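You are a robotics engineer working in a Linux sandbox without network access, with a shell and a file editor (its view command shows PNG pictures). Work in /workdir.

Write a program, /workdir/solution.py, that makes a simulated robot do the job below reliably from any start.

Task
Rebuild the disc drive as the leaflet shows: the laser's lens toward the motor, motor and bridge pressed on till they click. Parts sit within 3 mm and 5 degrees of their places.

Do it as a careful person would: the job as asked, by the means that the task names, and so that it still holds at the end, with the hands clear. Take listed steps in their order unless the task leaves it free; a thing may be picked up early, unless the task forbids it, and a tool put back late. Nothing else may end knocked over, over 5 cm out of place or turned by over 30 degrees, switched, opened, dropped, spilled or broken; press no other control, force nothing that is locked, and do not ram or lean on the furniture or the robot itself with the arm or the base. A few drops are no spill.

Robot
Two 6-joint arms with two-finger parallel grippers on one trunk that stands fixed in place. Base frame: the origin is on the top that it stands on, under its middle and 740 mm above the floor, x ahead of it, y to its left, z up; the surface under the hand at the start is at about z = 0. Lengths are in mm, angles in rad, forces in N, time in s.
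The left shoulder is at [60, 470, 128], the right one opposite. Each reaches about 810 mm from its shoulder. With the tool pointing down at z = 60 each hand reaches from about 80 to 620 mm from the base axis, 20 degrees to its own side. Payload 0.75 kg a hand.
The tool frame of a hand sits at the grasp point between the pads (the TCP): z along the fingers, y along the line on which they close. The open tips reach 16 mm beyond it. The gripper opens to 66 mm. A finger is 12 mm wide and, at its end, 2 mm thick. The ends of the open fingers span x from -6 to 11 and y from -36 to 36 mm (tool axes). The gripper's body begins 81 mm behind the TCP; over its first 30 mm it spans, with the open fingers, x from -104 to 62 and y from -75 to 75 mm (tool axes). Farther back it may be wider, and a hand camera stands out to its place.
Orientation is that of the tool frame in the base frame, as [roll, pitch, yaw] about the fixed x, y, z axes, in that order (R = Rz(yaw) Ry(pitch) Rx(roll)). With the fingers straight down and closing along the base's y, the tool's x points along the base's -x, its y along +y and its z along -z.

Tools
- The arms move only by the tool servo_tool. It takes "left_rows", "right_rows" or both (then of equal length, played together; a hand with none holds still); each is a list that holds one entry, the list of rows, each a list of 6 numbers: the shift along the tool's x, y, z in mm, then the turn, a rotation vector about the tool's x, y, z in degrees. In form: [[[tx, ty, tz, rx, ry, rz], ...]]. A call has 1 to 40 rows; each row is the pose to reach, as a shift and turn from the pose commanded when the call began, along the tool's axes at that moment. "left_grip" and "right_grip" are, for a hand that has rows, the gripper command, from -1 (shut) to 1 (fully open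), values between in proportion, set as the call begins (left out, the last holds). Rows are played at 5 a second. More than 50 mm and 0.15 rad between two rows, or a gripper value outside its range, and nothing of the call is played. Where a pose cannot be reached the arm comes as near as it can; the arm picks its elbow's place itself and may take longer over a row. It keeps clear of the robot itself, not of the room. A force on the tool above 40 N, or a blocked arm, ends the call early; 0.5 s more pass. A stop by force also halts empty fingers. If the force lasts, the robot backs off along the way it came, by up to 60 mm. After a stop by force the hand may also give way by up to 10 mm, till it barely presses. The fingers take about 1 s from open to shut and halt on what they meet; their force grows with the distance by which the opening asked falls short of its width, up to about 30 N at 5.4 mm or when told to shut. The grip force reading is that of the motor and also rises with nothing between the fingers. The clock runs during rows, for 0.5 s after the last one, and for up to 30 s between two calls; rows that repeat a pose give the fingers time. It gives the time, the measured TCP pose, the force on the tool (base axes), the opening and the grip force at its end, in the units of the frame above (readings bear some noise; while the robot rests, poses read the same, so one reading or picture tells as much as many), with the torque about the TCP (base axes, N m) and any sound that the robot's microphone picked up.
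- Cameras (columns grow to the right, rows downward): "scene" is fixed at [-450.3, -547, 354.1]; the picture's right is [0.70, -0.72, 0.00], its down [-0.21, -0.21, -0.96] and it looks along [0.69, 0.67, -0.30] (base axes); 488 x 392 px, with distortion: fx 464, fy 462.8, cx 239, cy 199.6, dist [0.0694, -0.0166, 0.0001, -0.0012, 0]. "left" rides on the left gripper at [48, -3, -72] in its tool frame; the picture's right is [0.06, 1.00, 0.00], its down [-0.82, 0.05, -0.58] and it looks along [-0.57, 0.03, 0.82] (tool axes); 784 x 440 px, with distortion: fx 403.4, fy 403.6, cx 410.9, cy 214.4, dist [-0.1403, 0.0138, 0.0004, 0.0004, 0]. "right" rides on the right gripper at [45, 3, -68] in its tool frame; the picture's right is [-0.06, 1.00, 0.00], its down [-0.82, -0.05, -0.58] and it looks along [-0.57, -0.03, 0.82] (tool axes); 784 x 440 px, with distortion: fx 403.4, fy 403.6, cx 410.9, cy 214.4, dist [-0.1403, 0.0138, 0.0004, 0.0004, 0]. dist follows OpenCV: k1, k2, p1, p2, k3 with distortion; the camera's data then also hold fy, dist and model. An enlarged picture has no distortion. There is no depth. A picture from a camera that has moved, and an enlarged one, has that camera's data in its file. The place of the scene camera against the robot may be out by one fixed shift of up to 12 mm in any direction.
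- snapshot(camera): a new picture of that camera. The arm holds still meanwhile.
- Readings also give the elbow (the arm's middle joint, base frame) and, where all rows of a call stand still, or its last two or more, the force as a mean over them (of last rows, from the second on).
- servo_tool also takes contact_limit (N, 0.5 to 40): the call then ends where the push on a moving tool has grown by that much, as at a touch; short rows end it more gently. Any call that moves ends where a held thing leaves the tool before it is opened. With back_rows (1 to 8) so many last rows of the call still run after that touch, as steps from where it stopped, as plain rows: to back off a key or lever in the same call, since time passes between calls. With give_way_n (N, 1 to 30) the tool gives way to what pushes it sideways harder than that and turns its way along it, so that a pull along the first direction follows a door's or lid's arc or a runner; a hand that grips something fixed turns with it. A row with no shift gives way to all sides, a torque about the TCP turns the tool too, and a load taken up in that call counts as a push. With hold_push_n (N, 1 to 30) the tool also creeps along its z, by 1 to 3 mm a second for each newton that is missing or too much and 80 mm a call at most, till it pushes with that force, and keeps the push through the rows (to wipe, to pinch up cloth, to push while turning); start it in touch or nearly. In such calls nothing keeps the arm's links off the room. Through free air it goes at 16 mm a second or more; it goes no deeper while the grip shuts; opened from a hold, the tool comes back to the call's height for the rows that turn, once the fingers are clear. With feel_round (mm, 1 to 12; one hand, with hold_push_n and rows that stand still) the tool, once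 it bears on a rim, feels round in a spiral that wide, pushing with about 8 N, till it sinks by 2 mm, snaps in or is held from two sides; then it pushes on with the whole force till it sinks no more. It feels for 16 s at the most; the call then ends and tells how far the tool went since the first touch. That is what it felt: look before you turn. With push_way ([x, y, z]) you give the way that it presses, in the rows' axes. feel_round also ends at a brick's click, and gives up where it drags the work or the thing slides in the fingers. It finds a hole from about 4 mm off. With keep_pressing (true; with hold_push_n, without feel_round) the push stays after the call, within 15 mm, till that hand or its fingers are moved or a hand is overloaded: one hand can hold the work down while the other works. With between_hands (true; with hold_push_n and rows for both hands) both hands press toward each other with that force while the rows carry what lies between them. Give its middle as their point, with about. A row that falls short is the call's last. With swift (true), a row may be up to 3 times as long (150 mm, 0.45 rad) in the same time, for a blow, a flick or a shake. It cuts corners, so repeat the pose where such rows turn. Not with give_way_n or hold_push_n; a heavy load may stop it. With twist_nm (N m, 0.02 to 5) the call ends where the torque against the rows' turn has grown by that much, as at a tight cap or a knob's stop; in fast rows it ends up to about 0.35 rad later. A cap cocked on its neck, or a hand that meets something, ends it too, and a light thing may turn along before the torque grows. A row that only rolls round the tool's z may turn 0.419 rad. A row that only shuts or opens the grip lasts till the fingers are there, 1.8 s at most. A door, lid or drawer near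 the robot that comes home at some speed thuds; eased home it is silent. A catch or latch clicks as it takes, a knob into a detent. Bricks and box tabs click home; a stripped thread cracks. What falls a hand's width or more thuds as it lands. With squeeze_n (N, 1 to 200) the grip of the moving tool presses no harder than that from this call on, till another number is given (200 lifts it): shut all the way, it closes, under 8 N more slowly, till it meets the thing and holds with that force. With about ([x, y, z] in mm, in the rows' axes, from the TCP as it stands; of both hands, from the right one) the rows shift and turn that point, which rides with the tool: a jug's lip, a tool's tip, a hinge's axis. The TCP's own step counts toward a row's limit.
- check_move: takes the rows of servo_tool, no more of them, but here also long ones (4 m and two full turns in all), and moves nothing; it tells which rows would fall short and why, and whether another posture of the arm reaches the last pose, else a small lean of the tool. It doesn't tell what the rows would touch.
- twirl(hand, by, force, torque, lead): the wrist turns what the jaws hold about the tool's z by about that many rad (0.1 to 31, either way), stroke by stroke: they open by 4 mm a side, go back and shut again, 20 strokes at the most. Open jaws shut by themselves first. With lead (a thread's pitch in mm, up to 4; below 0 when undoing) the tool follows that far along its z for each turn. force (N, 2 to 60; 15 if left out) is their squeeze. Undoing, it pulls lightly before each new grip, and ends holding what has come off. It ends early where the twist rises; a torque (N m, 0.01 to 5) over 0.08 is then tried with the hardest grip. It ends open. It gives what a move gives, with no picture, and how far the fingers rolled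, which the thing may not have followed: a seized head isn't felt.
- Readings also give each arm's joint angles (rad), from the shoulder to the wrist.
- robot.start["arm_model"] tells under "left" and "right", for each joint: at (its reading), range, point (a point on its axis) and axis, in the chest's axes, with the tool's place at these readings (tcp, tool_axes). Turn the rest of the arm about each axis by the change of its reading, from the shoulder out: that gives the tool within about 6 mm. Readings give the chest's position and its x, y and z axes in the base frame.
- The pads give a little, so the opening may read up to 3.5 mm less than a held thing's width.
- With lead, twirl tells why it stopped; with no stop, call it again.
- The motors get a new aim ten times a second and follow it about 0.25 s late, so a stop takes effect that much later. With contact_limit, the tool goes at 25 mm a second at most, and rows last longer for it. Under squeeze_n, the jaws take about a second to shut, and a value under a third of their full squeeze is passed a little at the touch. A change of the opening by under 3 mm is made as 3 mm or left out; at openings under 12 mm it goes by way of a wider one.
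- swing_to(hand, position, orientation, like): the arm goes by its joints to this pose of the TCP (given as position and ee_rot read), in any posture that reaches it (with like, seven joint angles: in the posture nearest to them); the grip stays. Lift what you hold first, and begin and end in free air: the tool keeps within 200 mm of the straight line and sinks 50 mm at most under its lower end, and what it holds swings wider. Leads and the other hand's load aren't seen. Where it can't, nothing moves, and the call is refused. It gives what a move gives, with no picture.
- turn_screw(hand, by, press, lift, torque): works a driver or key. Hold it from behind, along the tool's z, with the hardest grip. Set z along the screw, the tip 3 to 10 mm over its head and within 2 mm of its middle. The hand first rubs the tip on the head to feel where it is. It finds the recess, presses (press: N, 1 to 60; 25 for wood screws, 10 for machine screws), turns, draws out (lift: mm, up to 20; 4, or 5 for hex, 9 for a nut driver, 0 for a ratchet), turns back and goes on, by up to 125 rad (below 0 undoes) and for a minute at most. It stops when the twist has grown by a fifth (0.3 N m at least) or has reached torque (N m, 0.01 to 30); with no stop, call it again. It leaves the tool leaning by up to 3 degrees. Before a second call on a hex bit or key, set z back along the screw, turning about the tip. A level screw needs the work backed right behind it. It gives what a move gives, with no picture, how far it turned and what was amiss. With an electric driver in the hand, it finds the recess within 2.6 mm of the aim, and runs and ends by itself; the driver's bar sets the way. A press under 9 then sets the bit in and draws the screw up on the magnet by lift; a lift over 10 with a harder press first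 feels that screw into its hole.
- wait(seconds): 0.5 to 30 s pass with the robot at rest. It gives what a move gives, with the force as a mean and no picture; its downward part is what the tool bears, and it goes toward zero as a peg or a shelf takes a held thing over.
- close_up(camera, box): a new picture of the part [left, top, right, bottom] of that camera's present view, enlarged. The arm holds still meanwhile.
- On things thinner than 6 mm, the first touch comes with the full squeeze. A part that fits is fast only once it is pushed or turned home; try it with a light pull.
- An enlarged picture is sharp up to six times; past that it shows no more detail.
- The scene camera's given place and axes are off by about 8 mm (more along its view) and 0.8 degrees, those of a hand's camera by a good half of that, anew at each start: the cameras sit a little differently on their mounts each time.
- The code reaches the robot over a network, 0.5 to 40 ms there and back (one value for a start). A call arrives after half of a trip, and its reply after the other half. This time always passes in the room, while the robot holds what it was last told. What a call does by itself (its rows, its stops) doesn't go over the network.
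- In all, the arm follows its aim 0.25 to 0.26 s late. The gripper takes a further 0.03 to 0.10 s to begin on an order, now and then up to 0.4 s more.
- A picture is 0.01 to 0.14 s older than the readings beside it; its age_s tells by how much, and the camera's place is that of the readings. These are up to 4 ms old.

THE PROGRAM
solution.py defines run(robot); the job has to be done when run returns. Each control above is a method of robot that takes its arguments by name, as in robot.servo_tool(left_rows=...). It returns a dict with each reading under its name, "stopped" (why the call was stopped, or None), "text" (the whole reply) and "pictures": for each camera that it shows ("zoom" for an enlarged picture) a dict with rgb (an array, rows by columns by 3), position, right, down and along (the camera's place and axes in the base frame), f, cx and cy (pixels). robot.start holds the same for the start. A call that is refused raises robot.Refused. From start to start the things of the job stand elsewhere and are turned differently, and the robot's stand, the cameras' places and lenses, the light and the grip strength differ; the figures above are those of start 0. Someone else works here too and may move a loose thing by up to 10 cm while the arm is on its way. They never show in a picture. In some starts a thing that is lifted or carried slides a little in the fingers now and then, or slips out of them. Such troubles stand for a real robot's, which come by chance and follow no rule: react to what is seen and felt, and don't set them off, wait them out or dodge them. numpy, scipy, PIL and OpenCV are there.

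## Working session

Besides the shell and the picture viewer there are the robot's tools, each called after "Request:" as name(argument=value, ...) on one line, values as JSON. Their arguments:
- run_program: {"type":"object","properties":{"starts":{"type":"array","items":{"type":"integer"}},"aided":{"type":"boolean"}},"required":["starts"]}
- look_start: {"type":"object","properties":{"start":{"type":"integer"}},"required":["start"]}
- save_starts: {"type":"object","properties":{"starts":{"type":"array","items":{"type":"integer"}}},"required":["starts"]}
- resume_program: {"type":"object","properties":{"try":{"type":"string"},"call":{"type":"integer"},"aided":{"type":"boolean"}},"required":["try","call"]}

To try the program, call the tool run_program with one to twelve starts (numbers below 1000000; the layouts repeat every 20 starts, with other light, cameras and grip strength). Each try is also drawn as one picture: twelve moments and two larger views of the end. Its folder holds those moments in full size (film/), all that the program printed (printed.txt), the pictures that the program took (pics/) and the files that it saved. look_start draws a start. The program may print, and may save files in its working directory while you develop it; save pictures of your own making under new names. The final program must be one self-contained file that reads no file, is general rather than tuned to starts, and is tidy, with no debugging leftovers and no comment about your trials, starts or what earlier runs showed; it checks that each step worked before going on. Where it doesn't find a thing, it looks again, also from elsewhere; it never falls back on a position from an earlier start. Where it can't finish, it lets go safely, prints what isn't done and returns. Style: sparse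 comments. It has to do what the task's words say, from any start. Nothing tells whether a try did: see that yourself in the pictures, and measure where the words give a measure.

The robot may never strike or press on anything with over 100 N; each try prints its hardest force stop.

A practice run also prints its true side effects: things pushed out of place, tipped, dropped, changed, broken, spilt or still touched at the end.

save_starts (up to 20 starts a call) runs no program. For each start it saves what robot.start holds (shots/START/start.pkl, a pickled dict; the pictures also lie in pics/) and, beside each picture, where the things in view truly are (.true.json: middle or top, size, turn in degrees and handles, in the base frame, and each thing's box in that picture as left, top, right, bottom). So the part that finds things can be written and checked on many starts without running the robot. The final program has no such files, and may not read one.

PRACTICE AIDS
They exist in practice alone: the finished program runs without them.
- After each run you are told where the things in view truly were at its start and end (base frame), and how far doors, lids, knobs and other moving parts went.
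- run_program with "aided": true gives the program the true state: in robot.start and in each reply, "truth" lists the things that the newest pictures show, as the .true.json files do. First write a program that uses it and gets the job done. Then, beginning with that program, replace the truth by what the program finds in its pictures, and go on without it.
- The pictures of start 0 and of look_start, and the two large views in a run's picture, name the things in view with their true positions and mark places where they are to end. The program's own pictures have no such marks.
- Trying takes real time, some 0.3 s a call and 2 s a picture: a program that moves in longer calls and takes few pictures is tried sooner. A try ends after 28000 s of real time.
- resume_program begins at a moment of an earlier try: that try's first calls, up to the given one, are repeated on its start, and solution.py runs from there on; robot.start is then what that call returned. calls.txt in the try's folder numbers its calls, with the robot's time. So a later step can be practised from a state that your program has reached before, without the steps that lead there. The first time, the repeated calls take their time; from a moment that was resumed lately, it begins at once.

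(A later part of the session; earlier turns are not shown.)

View /workdir/view/a.png

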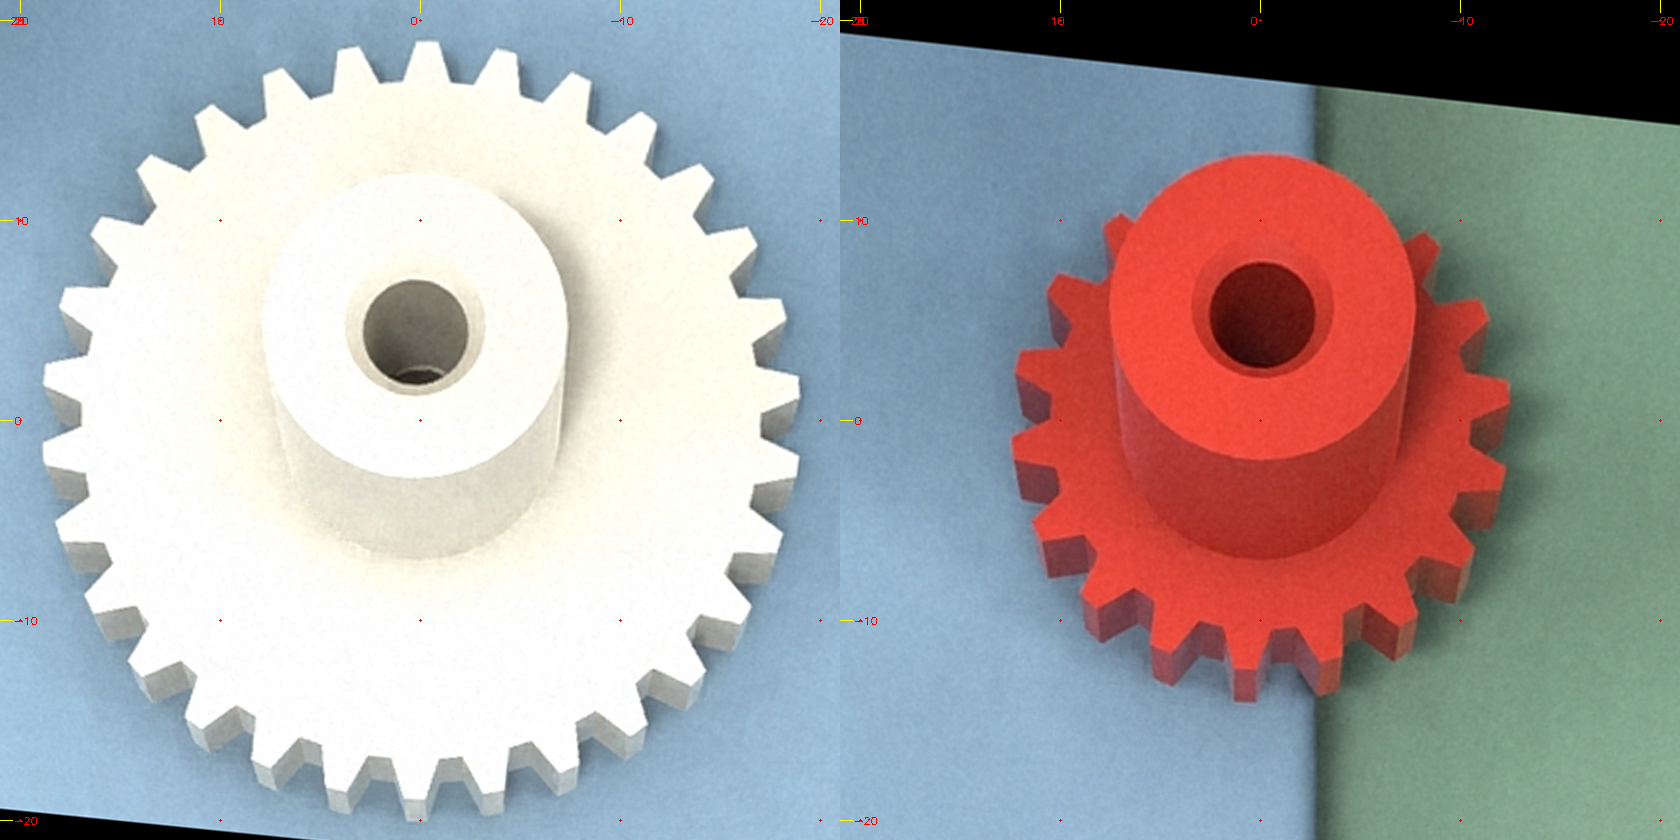

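```bash
cd /workdir && ls -la . src dev runs && cat src/a_vision.py
```

```text
.:
total 40
drwxr-xr-x  9 agent agent 4096 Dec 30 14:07 .
drwxr-xr-x 22 root  root  4096 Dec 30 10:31 ..
drwxr-xr-x  2 agent agent 4096 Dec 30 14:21 dev
drwxr-xr-x  2 agent agent 4096 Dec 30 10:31 pics
drwxr-xr-x  6 agent agent 4096 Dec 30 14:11 runs
drwxr-xr-x 22 agent agent 4096 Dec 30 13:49 shots
-rw-r--r--  1 agent agent 2921 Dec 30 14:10 solution.py
drwxr-xr-x  2 agent agent 4096 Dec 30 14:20 src
drwxr-xr-x  3 agent agent 4096 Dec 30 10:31 start0
drwxr-xr-x  2 agent agent 4096 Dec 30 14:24 view

dev:
total 687404
drwxr-xr-x 2 agent agent      4096 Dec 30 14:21 .
drwxr-xr-x 9 agent agent      4096 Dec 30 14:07 ..
-rw-r--r-- 1 agent agent       609 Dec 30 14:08 b_chassis.py
-rw-r--r-- 1 agent agent      2062 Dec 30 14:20 b_finger.py
-rw-r--r-- 1 agent agent      1536 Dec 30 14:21 b_parts.py
-rw-r--r-- 1 agent agent      1944 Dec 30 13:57 base.py
-rw-r--r-- 1 agent agent      2745 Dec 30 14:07 bundle.py
-rw-r--r-- 1 agent agent      4911 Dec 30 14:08 ch_fit.pkl
-rw-r--r-- 1 agent agent      3206 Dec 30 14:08 ch_init.pkl
-rw-r--r-- 1 agent agent      2372 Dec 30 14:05 data.py
-rw-r--r-- 1 agent agent 264963806 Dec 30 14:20 fing.pkl
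-rw-r--r-- 1 agent agent 438833217 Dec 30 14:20 fing2.pkl
-rw-r--r-- 1 agent agent      1324 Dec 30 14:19 hyst.py
-rw-r--r-- 1 agent agent      1764 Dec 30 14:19 kin.py
-rw-r--r-- 1 agent agent      1521 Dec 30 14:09 kin2.py
-rw-r--r-- 1 agent agent      1337 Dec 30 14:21 kin3.py
-rw-r--r-- 1 agent agent      2352 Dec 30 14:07 m_chassis.py
-rw-r--r-- 1 agent agent      2070 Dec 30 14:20 m_finger.py
-rw-r--r-- 1 agent agent      1770 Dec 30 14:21 m_parts.py
-rw-r--r-- 1 agent agent       787 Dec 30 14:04 mont.py
-rw-r--r-- 1 agent agent      1568 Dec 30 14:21 parts.pkl
-rw-r--r-- 1 agent agent      1138 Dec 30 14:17 small.py
-rw-r--r-- 1 agent agent      1018 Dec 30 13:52 survey.py

runs:
total 24
drwxr-xr-x 6 agent agent 4096 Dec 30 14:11 .
drwxr-xr-x 9 agent agent 4096 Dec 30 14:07 ..
drwxr-xr-x 3 agent agent 4096 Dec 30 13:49 002_start1
drwxr-xr-x 4 agent agent 4096 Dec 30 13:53 003_start3
drwxr-xr-x 4 agent agent 4096 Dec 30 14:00 004_start3
drwxr-xr-x 4 agent agent 4096 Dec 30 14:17 005_start3

src:
total 24
drwxr-xr-x 2 agent agent  4096 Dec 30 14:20 .
drwxr-xr-x 9 agent agent  4096 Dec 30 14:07 ..
-rw-r--r-- 1 agent agent 13360 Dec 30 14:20 a_vision.py
import numpy as np
import cv2
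from scipy.spatial.transform import Rotation

UP = np.array([0.0, 0.0, 1.0])


# ---------------------------------------------------------------- poses

def pose(R=None, p=(0, 0, 0)):
    T = np.eye(4)
    if R is not None:
        T[:3, :3] = R
    T[:3, 3] = p
    return T


def inv(T):
    return pose(T[:3, :3].T, -T[:3, :3].T @ T[:3, 3])


def rot(vector):
    return cv2.Rodrigues(np.asarray(vector, float))[0]


def rotvec(R):
    return Rotation.from_matrix(R[:3, :3]).as_rotvec()


def spin(degrees):
    return rot(UP * np.radians(degrees))


def apply(T, P):
    return np.asarray(P, float) @ T[:3, :3].T + T[:3, 3]


def unit(v):
    return v / (np.linalg.norm(v, axis=-1, keepdims=True) + 1e-12)


def moved(T, x):
    """T shifted by x[:3] and turned by x[3:] about its own origin, in the outer axes."""
    return pose(rot(x[3:]) @ T[:3, :3], T[:3, 3] + x[:3])


def gap(A, B):
    """The x for which moved(B, x) is A."""
    return np.r_[A[:3, 3] - B[:3, 3], rotvec(A[:3, :3] @ B[:3, :3].T)]


# ---------------------------------------------------------------- shapes

class Shape:
    """Solids, and the edges that they show.

    boxes: (x0, x1, y0, y1, z0, z1); rounds: upright cylinders (x, y, radius, z0, z1);
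    rings: circles drawn on upper faces (x, y, radius, z); lines: (a, b) drawn on upper faces;
    blanks: boxes that only hide things.
    """

    def __init__(self, boxes=(), rounds=(), rings=(), lines=(), blanks=(), step=2.0):
        self.boxes = np.array(list(boxes) + list(blanks), float).reshape(-1, 6)
        self.rounds = np.array(rounds, float).reshape(-1, 5)
        self.step = step
        self.parts = []
        axes = np.eye(3)
        for box in boxes:
            ends = np.reshape(box, (3, 2)).astype(float)
            for k in range(3):
                i, j = (k + 1) % 3, (k + 2) % 3
                for a in (0, 1):
                    for b in (0, 1):
                        p = axes[i] * ends[i, a] + axes[j] * ends[j, b]
                        self._line(p + axes[k] * ends[k, 0], p + axes[k] * ends[k, 1],
                                   axes[i] * (2 * a - 1), axes[j] * (2 * b - 1))
        for x, y, r, z0, z1 in rounds:
            self._circle(x, y, r, z1, UP, True)
            self._circle(x, y, r, z0, -UP, True)
        for x, y, r, z in rings:
            self._circle(x, y, r, z, UP, False)
        for a, b in lines:
            self._line(np.array(a, float), np.array(b, float), UP, -UP)
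        columns = [np.vstack(c) for c in zip(*self.parts)] or [np.zeros((0, 3))] * 4
        self.points, self.tangents, self.face_a, self.face_b = columns

    def _spread(self, length, least=1):
        n = max(least, int(length / self.step + 0.37))
        return ((np.arange(n) + 0.5) / n)[:, None]

    def _line(self, a, b, face_a, face_b):
        length = np.linalg.norm(b - a)
        if length > 1.3 * self.step:
            P = a + self._spread(length) * (b - a)
            self.parts.append([P] + [np.tile(v, (len(P), 1)) for v in (unit(b - a), face_a, face_b)])

    def _circle(self, x, y, r, z, face, solid):
        t = 2 * np.pi * self._spread(2 * np.pi * r, 8)
        out = np.hstack([np.cos(t), np.sin(t), 0 * t])
        flat = np.tile(face, (len(t), 1))
        self.parts.append([[x, y, z] + r * out, np.cross(UP, out), flat, out if solid else flat])

    def edges(self, eye):
        """Edge points, their directions, and which of them face the eye."""
        P, D = [self.points], [self.tangents]
        to_eye = unit(eye - self.points)
        facing = [np.maximum((to_eye * self.face_a).sum(1), (to_eye * self.face_b).sum(1)) > 0.03]
        for x, y, r, z0, z1 in self.rounds:
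            d = eye[:2] - [x, y]
            half = np.arccos(min(1.0, r / (np.hypot(*d) + 1e-9)))
            z = z0 + self._spread(z1 - z0) * (z1 - z0)
            steep = np.hypot(*d) > r + 0.15 * abs(eye[2] - z1) and z1 - z0 > self.step
            for a in np.arctan2(d[1], d[0]) + np.array([-half, half]):
                P.append([x + r * np.cos(a), y + r * np.sin(a), 0] + z * UP)
                D.append(np.tile(UP, (len(z), 1)))
                facing.append(np.full(len(z), steep))
        return np.vstack(P), np.vstack(D), np.concatenate(facing)

    def hides(self, P, eye, grow=-0.08):
        """Which of the points P the solids, grown by so much, hide from the eye."""
        d = (eye - P)[:, None, :]
        d = np.where(np.abs(d) < 1e-6, 1e-6, d)
        hidden = np.zeros(len(P), bool)
        if len(self.boxes):
            a = (self.boxes[:, 0::2] - grow - P[:, None]) / d
            b = (self.boxes[:, 1::2] + grow - P[:, None]) / d
            near, far = np.minimum(a, b).max(2), np.maximum(a, b).min(2)
            hidden |= (np.maximum(near, 0) < np.minimum(far, 1)).any(1)
        if len(self.rounds):
            o = P[:, None, :2] - self.rounds[:, :2]
            a = (d[..., :2] ** 2).sum(2)
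            b = (o * d[..., :2]).sum(2)
            root = b * b - a * ((o * o).sum(2) - (self.rounds[:, 2] + grow) ** 2)
            half = np.sqrt(np.maximum(root, 0))
            u = (self.rounds[:, 3] - grow - P[:, None, 2]) / d[..., 2]
            v = (self.rounds[:, 4] + grow - P[:, None, 2]) / d[..., 2]
            near = np.maximum((-b - half) / a, np.minimum(u, v))
            far = np.minimum((-b + half) / a, np.maximum(u, v))
            hidden |= ((root > 0) & (np.maximum(near, 0) < np.minimum(far, 1))).any(1)
        return hidden


# ---------------------------------------------------------------- pictures

class Picture:
    def __init__(self, data):
        self.rgb = np.ascontiguousarray(data["rgb"])
        self.height, self.width = self.rgb.shape[:2]
        self.f = float(data["f"])
        self.K = np.array([[self.f, 0, data["cx"]], [0, data.get("fy", self.f), data["cy"]], [0, 0, 1]])
        self.dist = np.array(data.get("dist", np.zeros(5)), float)
        axes = np.array([data["right"], data["down"], data["along"]], float).T
        self.given = pose(Rotation.from_matrix(axes).as_matrix(), data["position"])
        self.covered = np.zeros((self.height, self.width), bool)
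        self.tone = cv2.GaussianBlur(np.sqrt(self.rgb.astype(np.float32) + 20) * 20, (0, 0), 0.7)
        self._slopes = None

    def project(self, P):
        z = np.maximum(P[..., 2], 1.0)
        x, y = P[..., 0] / z, P[..., 1] / z
        k1, k2, p1, p2 = self.dist[:4]
        r2 = x * x + y * y
        g = 1 + k1 * np.minimum(r2, 2.5) + k2 * np.minimum(r2, 2.5) ** 2
        u = x * g + 2 * p1 * x * y + p2 * (r2 + 2 * x * x)
        v = y * g + p1 * (r2 + 2 * y * y) + 2 * p2 * x * y
        return np.stack([u * self.K[0, 0] + self.K[0, 2], v * self.K[1, 1] + self.K[1, 2]], -1)

    def rays(self, uv):
        uv = np.asarray(uv, float).reshape(-1, 1, 2)
        xy = cv2.undistortPointsIter(uv, self.K, self.dist, None, None, (cv2.TERM_CRITERIA_COUNT, 12, 0))[:, 0]
        return np.c_[xy, np.ones(len(xy))]

    def shows(self, P, margin=3):
        """Which points (camera frame) lie in the picture and not behind the fingers."""
        uv = self.project(P)
        ok = (P[:, 2] > 20) & (uv > margin).all(1) & (uv < [self.width - 1 - margin, self.height - 1 - margin]).all(1)
        u, v = np.round(uv[ok]).astype(int).T
        ok[ok] = ~self.covered[v, u]
        return ok

    def sample(self, image, uv):
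        uv = uv.astype(np.float32)
        return cv2.remap(image, uv[..., 0], uv[..., 1], cv2.INTER_LINEAR, borderMode=cv2.BORDER_REPLICATE)

    def slopes(self):
        """The colour structure tensor (xx, xy, yy)."""
        if self._slopes is None:
            soft = cv2.GaussianBlur(self.tone, (0, 0), 0.6)
            gx, gy = (cv2.Sobel(soft, cv2.CV_32F, *d) / 8 for d in ((1, 0), (0, 1)))
            self._slopes = np.dstack([(gx * gx).sum(2), (gx * gy).sum(2), (gy * gy).sum(2)])
        return self._slopes


class Outline:
    """The edges of a shape that a picture should show, with the shape at T in the camera frame."""

    def __init__(self, picture, shape, T, others=()):
        self.picture = picture
        eye = inv(T)[:3, 3]
        P, D, ok = shape.edges(eye)
        C = apply(T, P)
        ok &= picture.shows(C)
        ok &= np.abs((D * unit(eye - P)).sum(1)) < 0.97
        ok[ok] = ~shape.hides(P[ok], eye)
        for other, at, grow in others:
            back = inv(at)
            ok[ok] = ~other.hides(apply(back, C[ok]), back[:3, 3], grow)
        self.index = np.flatnonzero(ok)
        self.P, self.D = P[ok], D[ok]

    def drawn(self, T):
        """Pixel places and unit normals."""
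        uv = self.picture.project(apply(T, self.P))
        along = unit(self.picture.project(apply(T, self.P + 0.1 * self.D)) - uv)
        return uv, along[:, ::-1] * [-1, 1]

    def seek(self, T, reach, keep=4):
        """Finds the strongest image edges within reach (pixels) across each edge point."""
        pic = self.picture
        uv, normal = self.drawn(T)
        along = normal[:, ::-1] * [-1, 1]
        s = np.arange(-reach - 1.5, reach + 1.6, 0.5)
        line = uv[:, None] + s[None, :, None] * normal[:, None]
        tone = sum(pic.sample(pic.tone, line + k * along[:, None]) for k in (-1.6, 0, 1.6)) / 3
        g = np.linalg.norm(tone[:, 3:] - tone[:, :-3], axis=2) / 1.5
        s = (s[3:] + s[:-3]) / 2
        a, b, c = g[:, :-2], g[:, 1:-1], g[:, 2:]
        strength = np.where((b > a) & (b >= c), b, 0)
        at = s[1:-1] + 0.25 * (a - c) / np.minimum(a - 2 * b + c, -1e-6)
        best = np.argsort(-strength, axis=1)[:, :keep]
        strength, at = np.take_along_axis(strength, best, 1), np.take_along_axis(at, best, 1)
        at = np.where(strength > 0, at, 0)
        self.weight = np.clip((strength - 3.0) / 7.0, 0, 1)
        found = uv[:, None] + at[..., None] * normal[:, None]
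        self.found = pic.rays(found).reshape(len(uv), -1, 3)[..., :2]
        C = apply(T, self.P)
        D = self.D @ T[:3, :3].T
        flat = unit(D[:, :2] - C[:, :2] / C[:, 2:] * D[:, 2:])
        self.normal = flat[:, ::-1] * [-1, 1]

    def misfit(self, T, scale):
        """Residuals (pixels), weights and the Jacobian against moved(T, x)."""
        C = apply(T, self.P)
        xy = C[:, :2] / C[:, 2:]
        f = self.picture.f
        r = f * ((xy[:, None] - self.found) * self.normal[:, None]).sum(2)
        w = self.weight * np.maximum(1 - (r / scale) ** 2, 0) ** 2
        pick = np.argmax(w, axis=1)[:, None]
        r, w = np.take_along_axis(r, pick, 1)[:, 0], np.take_along_axis(w, pick, 1)[:, 0]
        J = f * np.c_[self.normal, -(self.normal * xy).sum(1)] / C[:, 2:]
        return r, w, np.hstack([J, np.cross(C - T[:3, 3], J)])

    def slide(self, T, reach, count=3):
        """The best few shifts (pixels) of the whole outline, with their scores."""
        uv, n = self.drawn(T)
        uv, n = uv[::1 + len(uv) // 350], n[::1 + len(n) // 350]
        stride = 1.0 if reach < 25 else 2.0
        s = np.arange(-reach, reach + 0.1, stride)
        shifts = np.stack(np.meshgrid(s, s), -1).reshape(-1, 2)
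        S = self.picture.sample(self.picture.slopes(), uv[:, None] + shifts[None])
        nx, ny = n[:, :1].astype(np.float32), n[:, 1:].astype(np.float32)
        across = S[..., 0] * nx * nx + 2 * S[..., 1] * nx * ny + S[..., 2] * ny * ny
        total = S[..., 0] + S[..., 2] + 1e-3
        score = (across / (total + 50) * (across / total) ** 3).mean(0).reshape(len(s), len(s))
        peaks = np.flatnonzero(score >= cv2.dilate(score, np.ones((3, 3), np.uint8)))
        peaks = peaks[np.argsort(-score.ravel()[peaks])[:count]]
        return [(shifts[k], score.ravel()[k]) for k in peaks]


class Fit:
    def __init__(self, T, score, count, information):
        self.T, self.score, self.count, self.information = T, score, count, information


NO_FIT = Fit(np.eye(4), 0.0, 0, np.zeros((6, 6)))


def belief(shift, turn):
    """Information matrix for a doubt of so many mm and degrees."""
    return np.diag(1 / np.r_[np.broadcast_to(shift, 3), np.radians(np.broadcast_to(turn, 3))] ** 2)


def refine(picture, shape, T, guess, prior, others=(), scales=(5, 3, 1.8)):
    """Pulls the shape's pose onto the picture's edges; prior is the information in the guess."""
    for scale in scales:
        outline = Outline(picture, shape, T, others)
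        if len(outline.P) < 12:
            return NO_FIT
        outline.seek(T, scale + 2)
        noise = max(1.0, len(outline.P) / 150) * (scale / 3) ** 2
        for _ in range(5):
            r, w, J = outline.misfit(T, scale)
            H = J.T @ (J * w[:, None]) / noise
            T = moved(T, -np.linalg.solve(H + prior, J.T @ (w * r) / noise + prior @ gap(T, guess)))
    r, w, J = outline.misfit(T, scales[-1])
    return Fit(T, float(w.mean()), len(w), H)


def locate(picture, shape, guess, prior, reach=12, others=(), tries=3):
    """Like refine, for a guess that may be off by reach pixels."""
    outline = Outline(picture, shape, guess, others)
    if len(outline.P) < 12:
        return NO_FIT
    depth = np.median(apply(guess, outline.P)[:, 2])
    best = NO_FIT
    for shift, _ in outline.slide(guess, reach, tries):
        T = moved(guess, np.r_[shift * depth / picture.f, 0, 0, 0, 0])
        fit = refine(picture, shape, T, guess, prior, others)
        if fit.score > best.score:
            best = fit
    return best
```

```bash
cd /workdir && cat dev/base.py dev/data.py dev/kin.py dev/mont.py && cat solution.py | head -80
```

```text
import numpy as np, pickle, time
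from scipy.spatial.transform import Rotation as Rot
def down(yaw=0.0, pitch=0.0):
    return Rot.from_euler('z',yaw,degrees=True).as_matrix() @ Rot.from_euler('y',-pitch,degrees=True).as_matrix() @ np.diag([-1.,1,-1])
class Logged:
    def __init__(s,robot):
        s._r=robot; s.start=robot.start; s.Refused=robot.Refused; s._log=[('start',{},s._slim(robot.start))]
    def _slim(s,r):
        d={k:v for k,v in r.items() if k!='pictures'}
        d['pictures']={c:{k:v for k,v in p.items() if k!='rgb'} for c,p in r.get('pictures',{}).items()}
        return d
    def __getattr__(s,name):
        def f(**kw):
            r=getattr(s._r,name)(**kw); s._log.append((name,kw,s._slim(r))); return r
        return f
    def save(s):
        pickle.dump(s._log,open('log.pkl','wb'))
class A:
    def __init__(s,robot):
        s.r=robot; s.last=robot.start
    def pose(s,h):
        return np.array(s.last[h+'_position'],float), Rot.from_euler('xyz',s.last[h+'_ee_rot']).as_matrix()
    def go(s,h,p,R,step=30,say=False,**kw):
        p0,R0=s.pose(h)
        d=R0.T@(np.array(p,float)-p0); w=Rot.from_matrix(R0.T@R).as_rotvec()
        n=int(max(1,np.ceil(np.linalg.norm(d)/step),np.ceil(np.linalg.norm(w)/0.12)))
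        rows=[list(d*k/n)+list(np.degrees(w)*k/n) for k in range(1,n+1)]
        rows=[[float(x) for x in r] for r in rows]
        s.last=s.r.servo_tool(**{h+'_rows':[rows]},**kw)
        p1,R1=s.pose(h)
        if say or s.last['stopped'] or np.linalg.norm(p1-p)>12: print('go',h,np.round(p,1),'err',np.round(p1-p,1),np.round(np.degrees(Rot.from_matrix(R1@R.T).as_rotvec()),2),s.last['stopped'])
        return s.last
    def view(s,h,target,yaw,pitch,dist,up=12):
        R=down(yaw,pitch); a=np.radians(35-up)
        p=np.array(target,float)-R@(np.array([46,0,-70.])+dist*np.array([-np.sin(a),0,np.cos(a)]))
        assert p[2]>50,p
        s.go(h,p,R)
        return s.r.snapshot(camera=h)
import pickle,glob,json,cv2,numpy as np,os
from scipy.spatial.transform import Rotation as Rot
def load(run):
    d=glob.glob(f'/workdir/runs/{run}*')[0]
    log=pickle.load(open(d+'/log.pkl','rb'))
    files=sorted(glob.glob(d+'/pics/*.png'))
    files=[f for f in files if not os.path.basename(f).startswith('000_')]
    out={}; last=log[0][2]; k=0; cam=None
    for i,(name,kw,r) in enumerate(log):
        if 'left_position' in r: last=r
        if name in('snapshot','close_up'):
            f=files[k]; k+=1
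            p=dict(list(r['pictures'].values())[0]); p['file']=f; p['hand']=kw['camera']; p['read']=last; p['call']=i; p['zoom']=name=='close_up'
            out[int(os.path.basename(f).split('_')[0])]=p
    return log,out
def rgb(p):
    if 'rgb' not in p: p['rgb']=cv2.imread(p['file'])[:,:,::-1].copy()
    return p['rgb']
def Tof(p):
    T=np.eye(4); T[:3,:3]=Rot.from_matrix(np.array([p['right'],p['down'],p['along']]).T).as_matrix(); T[:3,3]=p['position']; return T
def Kof(p):
    return np.array([[p['f'],0,p['cx']],[0,p.get('fy',p['f']),p['cy']],[0,0,1.]]),np.array(p.get('dist',np.zeros(5)),float)
def rectify(p,T,z,x0,x1,y0,y1,s):
    K,D=Kof(p)
    xs=np.arange(x1,x0,-1/s); ys=np.arange(y1,y0,-1/s)
    X,Y=np.meshgrid(xs,ys,indexing='ij')
    P=np.stack([X,Y,np.full_like(X,z)],-1).reshape(-1,3)
    Pc=(P-T[:3,3])@T[:3,:3]
    uv=cv2.projectPoints(Pc,np.zeros(3),np.zeros(3),K,D)[0].reshape(*X.shape,2).astype(np.float32)
    im=cv2.remap(rgb(p)[:,:,::-1],uv[...,0],uv[...,1],cv2.INTER_CUBIC)
    for x in range(int(np.ceil(x0/10))*10,int(x1)+1,10):
        v=int((x1-x)*s); cv2.line(im,(0,v),(12,v),(0,255,255),1); cv2.putText(im,str(x),(14,v+4),0,0.35,(0,0,255),1)
        for y in range(int(np.ceil(y0/10))*10,int(y1)+1,10): cv2.circle(im,(int((y1-y)*s),v),1,(0,0,255),-1)
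    for y in range(int(np.ceil(y0/10))*10,int(y1)+1,10):
        u=int((y1-y)*s); cv2.line(im,(u,0),(u,12),(0,255,255),1); cv2.putText(im,str(y),(u-10,24),0,0.35,(0,0,255),1)
    return im
def pnp(p,P,uv):
    K,D=Kof(p); T0=np.linalg.inv(Tof(p))
    ok,r,t=cv2.solvePnP(np.array(P,float),np.array(uv,float),K,D,flags=cv2.SOLVEPNP_SQPNP)
    ok,r,t=cv2.solvePnP(np.array(P,float),np.array(uv,float),K,D,r,t,True)
    T=np.eye(4); T[:3,:3]=cv2.Rodrigues(r)[0]; T[:3,3]=t[:,0]
    e=cv2.projectPoints(np.array(P,float),r,t,K,D)[0][:,0]-uv
    return np.linalg.inv(T),e
from bundle import *
import pickle
J=[0,1,3,4,5,6]
class Kin:
    def __init__(s,m,chest):
        s.q0=np.array(m['at'])[J]; s.pt=np.array(m['point'])[J]+chest; s.ax=unit(np.array(m['axis'])[J]); s.T0=pose(Rotation.from_matrix(np.array(m['tool_axes']).T).as_matrix(),np.array(m['tcp'])+chest)
    def fk(s,q,full=False):
        T=np.eye(4); pts=[];axs=[]
        for i in range(6):
            pts.append(apply(T,s.pt[i])); axs.append(T[:3,:3]@s.ax[i])
            R=rot(s.ax[i]*(q[i]-s.q0[i])); T=T@pose(R,s.pt[i]-R@s.pt[i])
        T=T@s.T0
        return (T,np.array(pts),np.array(axs)) if full else T
    def jac(s,q):
        T,p,a=s.fk(q,True); return np.hstack([np.cross(a,T[:3,3]-p),a]).T
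def readT(r,h): return pose(Rotation.from_euler('xyz',r[h+'_ee_rot']).as_matrix(),r[h+'_position'])
def readq(r,h): return np.array(r[h+'_joint angles'])[J]
if 0:
    log,P=load('004'); th,ns,Ts=pickle.load(open('ch_fit.pkl','rb')); W=pose(p=(275,-22,0))
    st=log[0][2]
    for h in('right','left'):
        k=Kin(st['arm_model'][h],np.array([0,0,128.]))
        for n,T in zip(ns,Ts):
            p=P[n]
            if p['hand']!=h or p['zoom']: continue
            q=readq(p['read'],h); Tr=readT(p['read'],h); g=gap(k.fk(q),Tr)
            given=Picture({**p,'rgb':rgb(p)}).given; mount=inv(Tr)@given
            true=W@inv(T)@inv(mount); e=gap(true,Tr)
            prev=[r for _,_,r in log[:p['call']-1] if 'left_position' in r][-1]
            print(n,'q',q,'fk',g[:3],'err',e[:3],'dq',np.degrees(np.linalg.solve(k.jac(q),e)),np.sign(q-readq(prev,h)).astype(int))
        print(mount)
def ik(k,T,q):
    q=np.array(q,float)
    for _ in range(20):
        e=gap(T,k.fk(q)); q=q+np.linalg.solve(k.jac(q),e)
        if np.abs(e).max()<1e-5: break
    return q
import sys,cv2,numpy as np
def mont(ims,cols,out,scale=1.0):
    h=max(i.shape[0] for i in ims); w=max(i.shape[1] for i in ims)
    ims=[cv2.copyMakeBorder(i,0,h-i.shape[0],0,w-i.shape[1],cv2.BORDER_CONSTANT) for i in ims]
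    while len(ims)%cols: ims.append(ims[0]*0)
    m=np.vstack([np.hstack(ims[i:i+cols]) for i in range(0,len(ims),cols)])
    if scale!=1: m=cv2.resize(m,None,fx=scale,fy=scale,interpolation=cv2.INTER_AREA)
    cv2.imwrite(out,m)
if __name__=='__main__':
    import glob
    run,cols,scale=sys.argv[1],int(sys.argv[2]),float(sys.argv[3])
    ims=[]
    for n in sys.argv[4:]:
        f=glob.glob(f'runs/{run}*/pics/{int(n):03d}_*.png')[0]
        im=cv2.imread(f); cv2.putText(im,n,(5,25),0,0.8,(0,255,255),2); ims.append(im)
    mont(ims,cols,'view/a.png',scale)
import numpy as np, pickle, time
from scipy.spatial.transform import Rotation as Rot
def down(yaw=0.0, pitch=0.0):
    return Rot.from_euler('z',yaw,degrees=True).as_matrix() @ Rot.from_euler('y',-pitch,degrees=True).as_matrix() @ np.diag([-1.,1,-1])
class Logged:
    def __init__(s,robot):
        s._r=robot; s.start=robot.start; s.Refused=robot.Refused; s._log=[('start',{},s._slim(robot.start))]
    def _slim(s,r):
        d={k:v for k,v in r.items() if k!='pictures'}
        d['pictures']={c:{k:v for k,v in p.items() if k!='rgb'} for c,p in r.get('pictures',{}).items()}
        return d
    def __getattr__(s,name):
        def f(**kw):
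            r=getattr(s._r,name)(**kw); s._log.append((name,kw,s._slim(r))); return r
        return f
    def save(s):
        pickle.dump(s._log,open('log.pkl','wb'))
class A:
    def __init__(s,robot):
        s.r=robot; s.last=robot.start
    def pose(s,h):
        return np.array(s.last[h+'_position'],float), Rot.from_euler('xyz',s.last[h+'_ee_rot']).as_matrix()
    def go(s,h,p,R,step=30,say=False,**kw):
        p0,R0=s.pose(h)
        d=R0.T@(np.array(p,float)-p0); w=Rot.from_matrix(R0.T@R).as_rotvec()
        n=int(max(1,np.ceil(np.linalg.norm(d)/step),np.ceil(np.linalg.norm(w)/0.12)))
        rows=[list(d*k/n)+list(np.degrees(w)*k/n) for k in range(1,n+1)]
        rows=[[float(x) for x in r] for r in rows]
        s.last=s.r.servo_tool(**{h+'_rows':[rows]},**kw)
        p1,R1=s.pose(h)
        if say or s.last['stopped'] or np.linalg.norm(p1-p)>12: print('go',h,np.round(p,1),'err',np.round(p1-p,1),np.round(np.degrees(Rot.from_matrix(R1@R.T).as_rotvec()),2),s.last['stopped'])
        return s.last
    def view(s,h,target,yaw,pitch,dist,up=12):
        R=down(yaw,pitch); a=np.radians(35-up)
        p=np.array(target,float)-R@(np.array([46,0,-70.])+dist*np.array([-np.sin(a),0,np.cos(a)]))
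        assert p[2]>50,p
        s.go(h,p,R)
        return s.r.snapshot(camera=h)
def run(robot):
    robot=Logged(robot)
    try:
        a=A(robot); h='right'
        a.go('left',[320,250,220],down(0))
        a.go(h,[270,-10,120],down(60)); a.go(h,[270,-10,75],down(60))
        def step(d,n=2,pic=False):
            a.last=robot.servo_tool(right_rows=[[[float(x) for x in d]]*n])
            if pic: robot.snapshot(camera=h)
        for k in range(3): step([0]*6,pic=True)
        for ax in range(3):
            e=np.eye(6)[ax]
            for s in [1]*6+[-1]*10+[1]*4: step(e*s,pic=True)
        for ax in range(3,6):
            e=np.eye(6)[ax]
            for s in [1]*3+[-1]*5+[1]*2: step(e*s*0.7,pic=True)
        for k in range(3): robot.wait(seconds=2)
        for g in (0.5,0,-0.5,-1,1):
            robot.servo_tool(right_rows=[[[0]*6]*5],right_grip=g); robot.snapshot(camera=h)
        for g in (0.5,0,-0.5,-1,1):
            robot.servo_tool(left_rows=[[[0]*6]*5],left_grip=g); robot.snapshot(camera='left')
    finally:
        robot.save()
```

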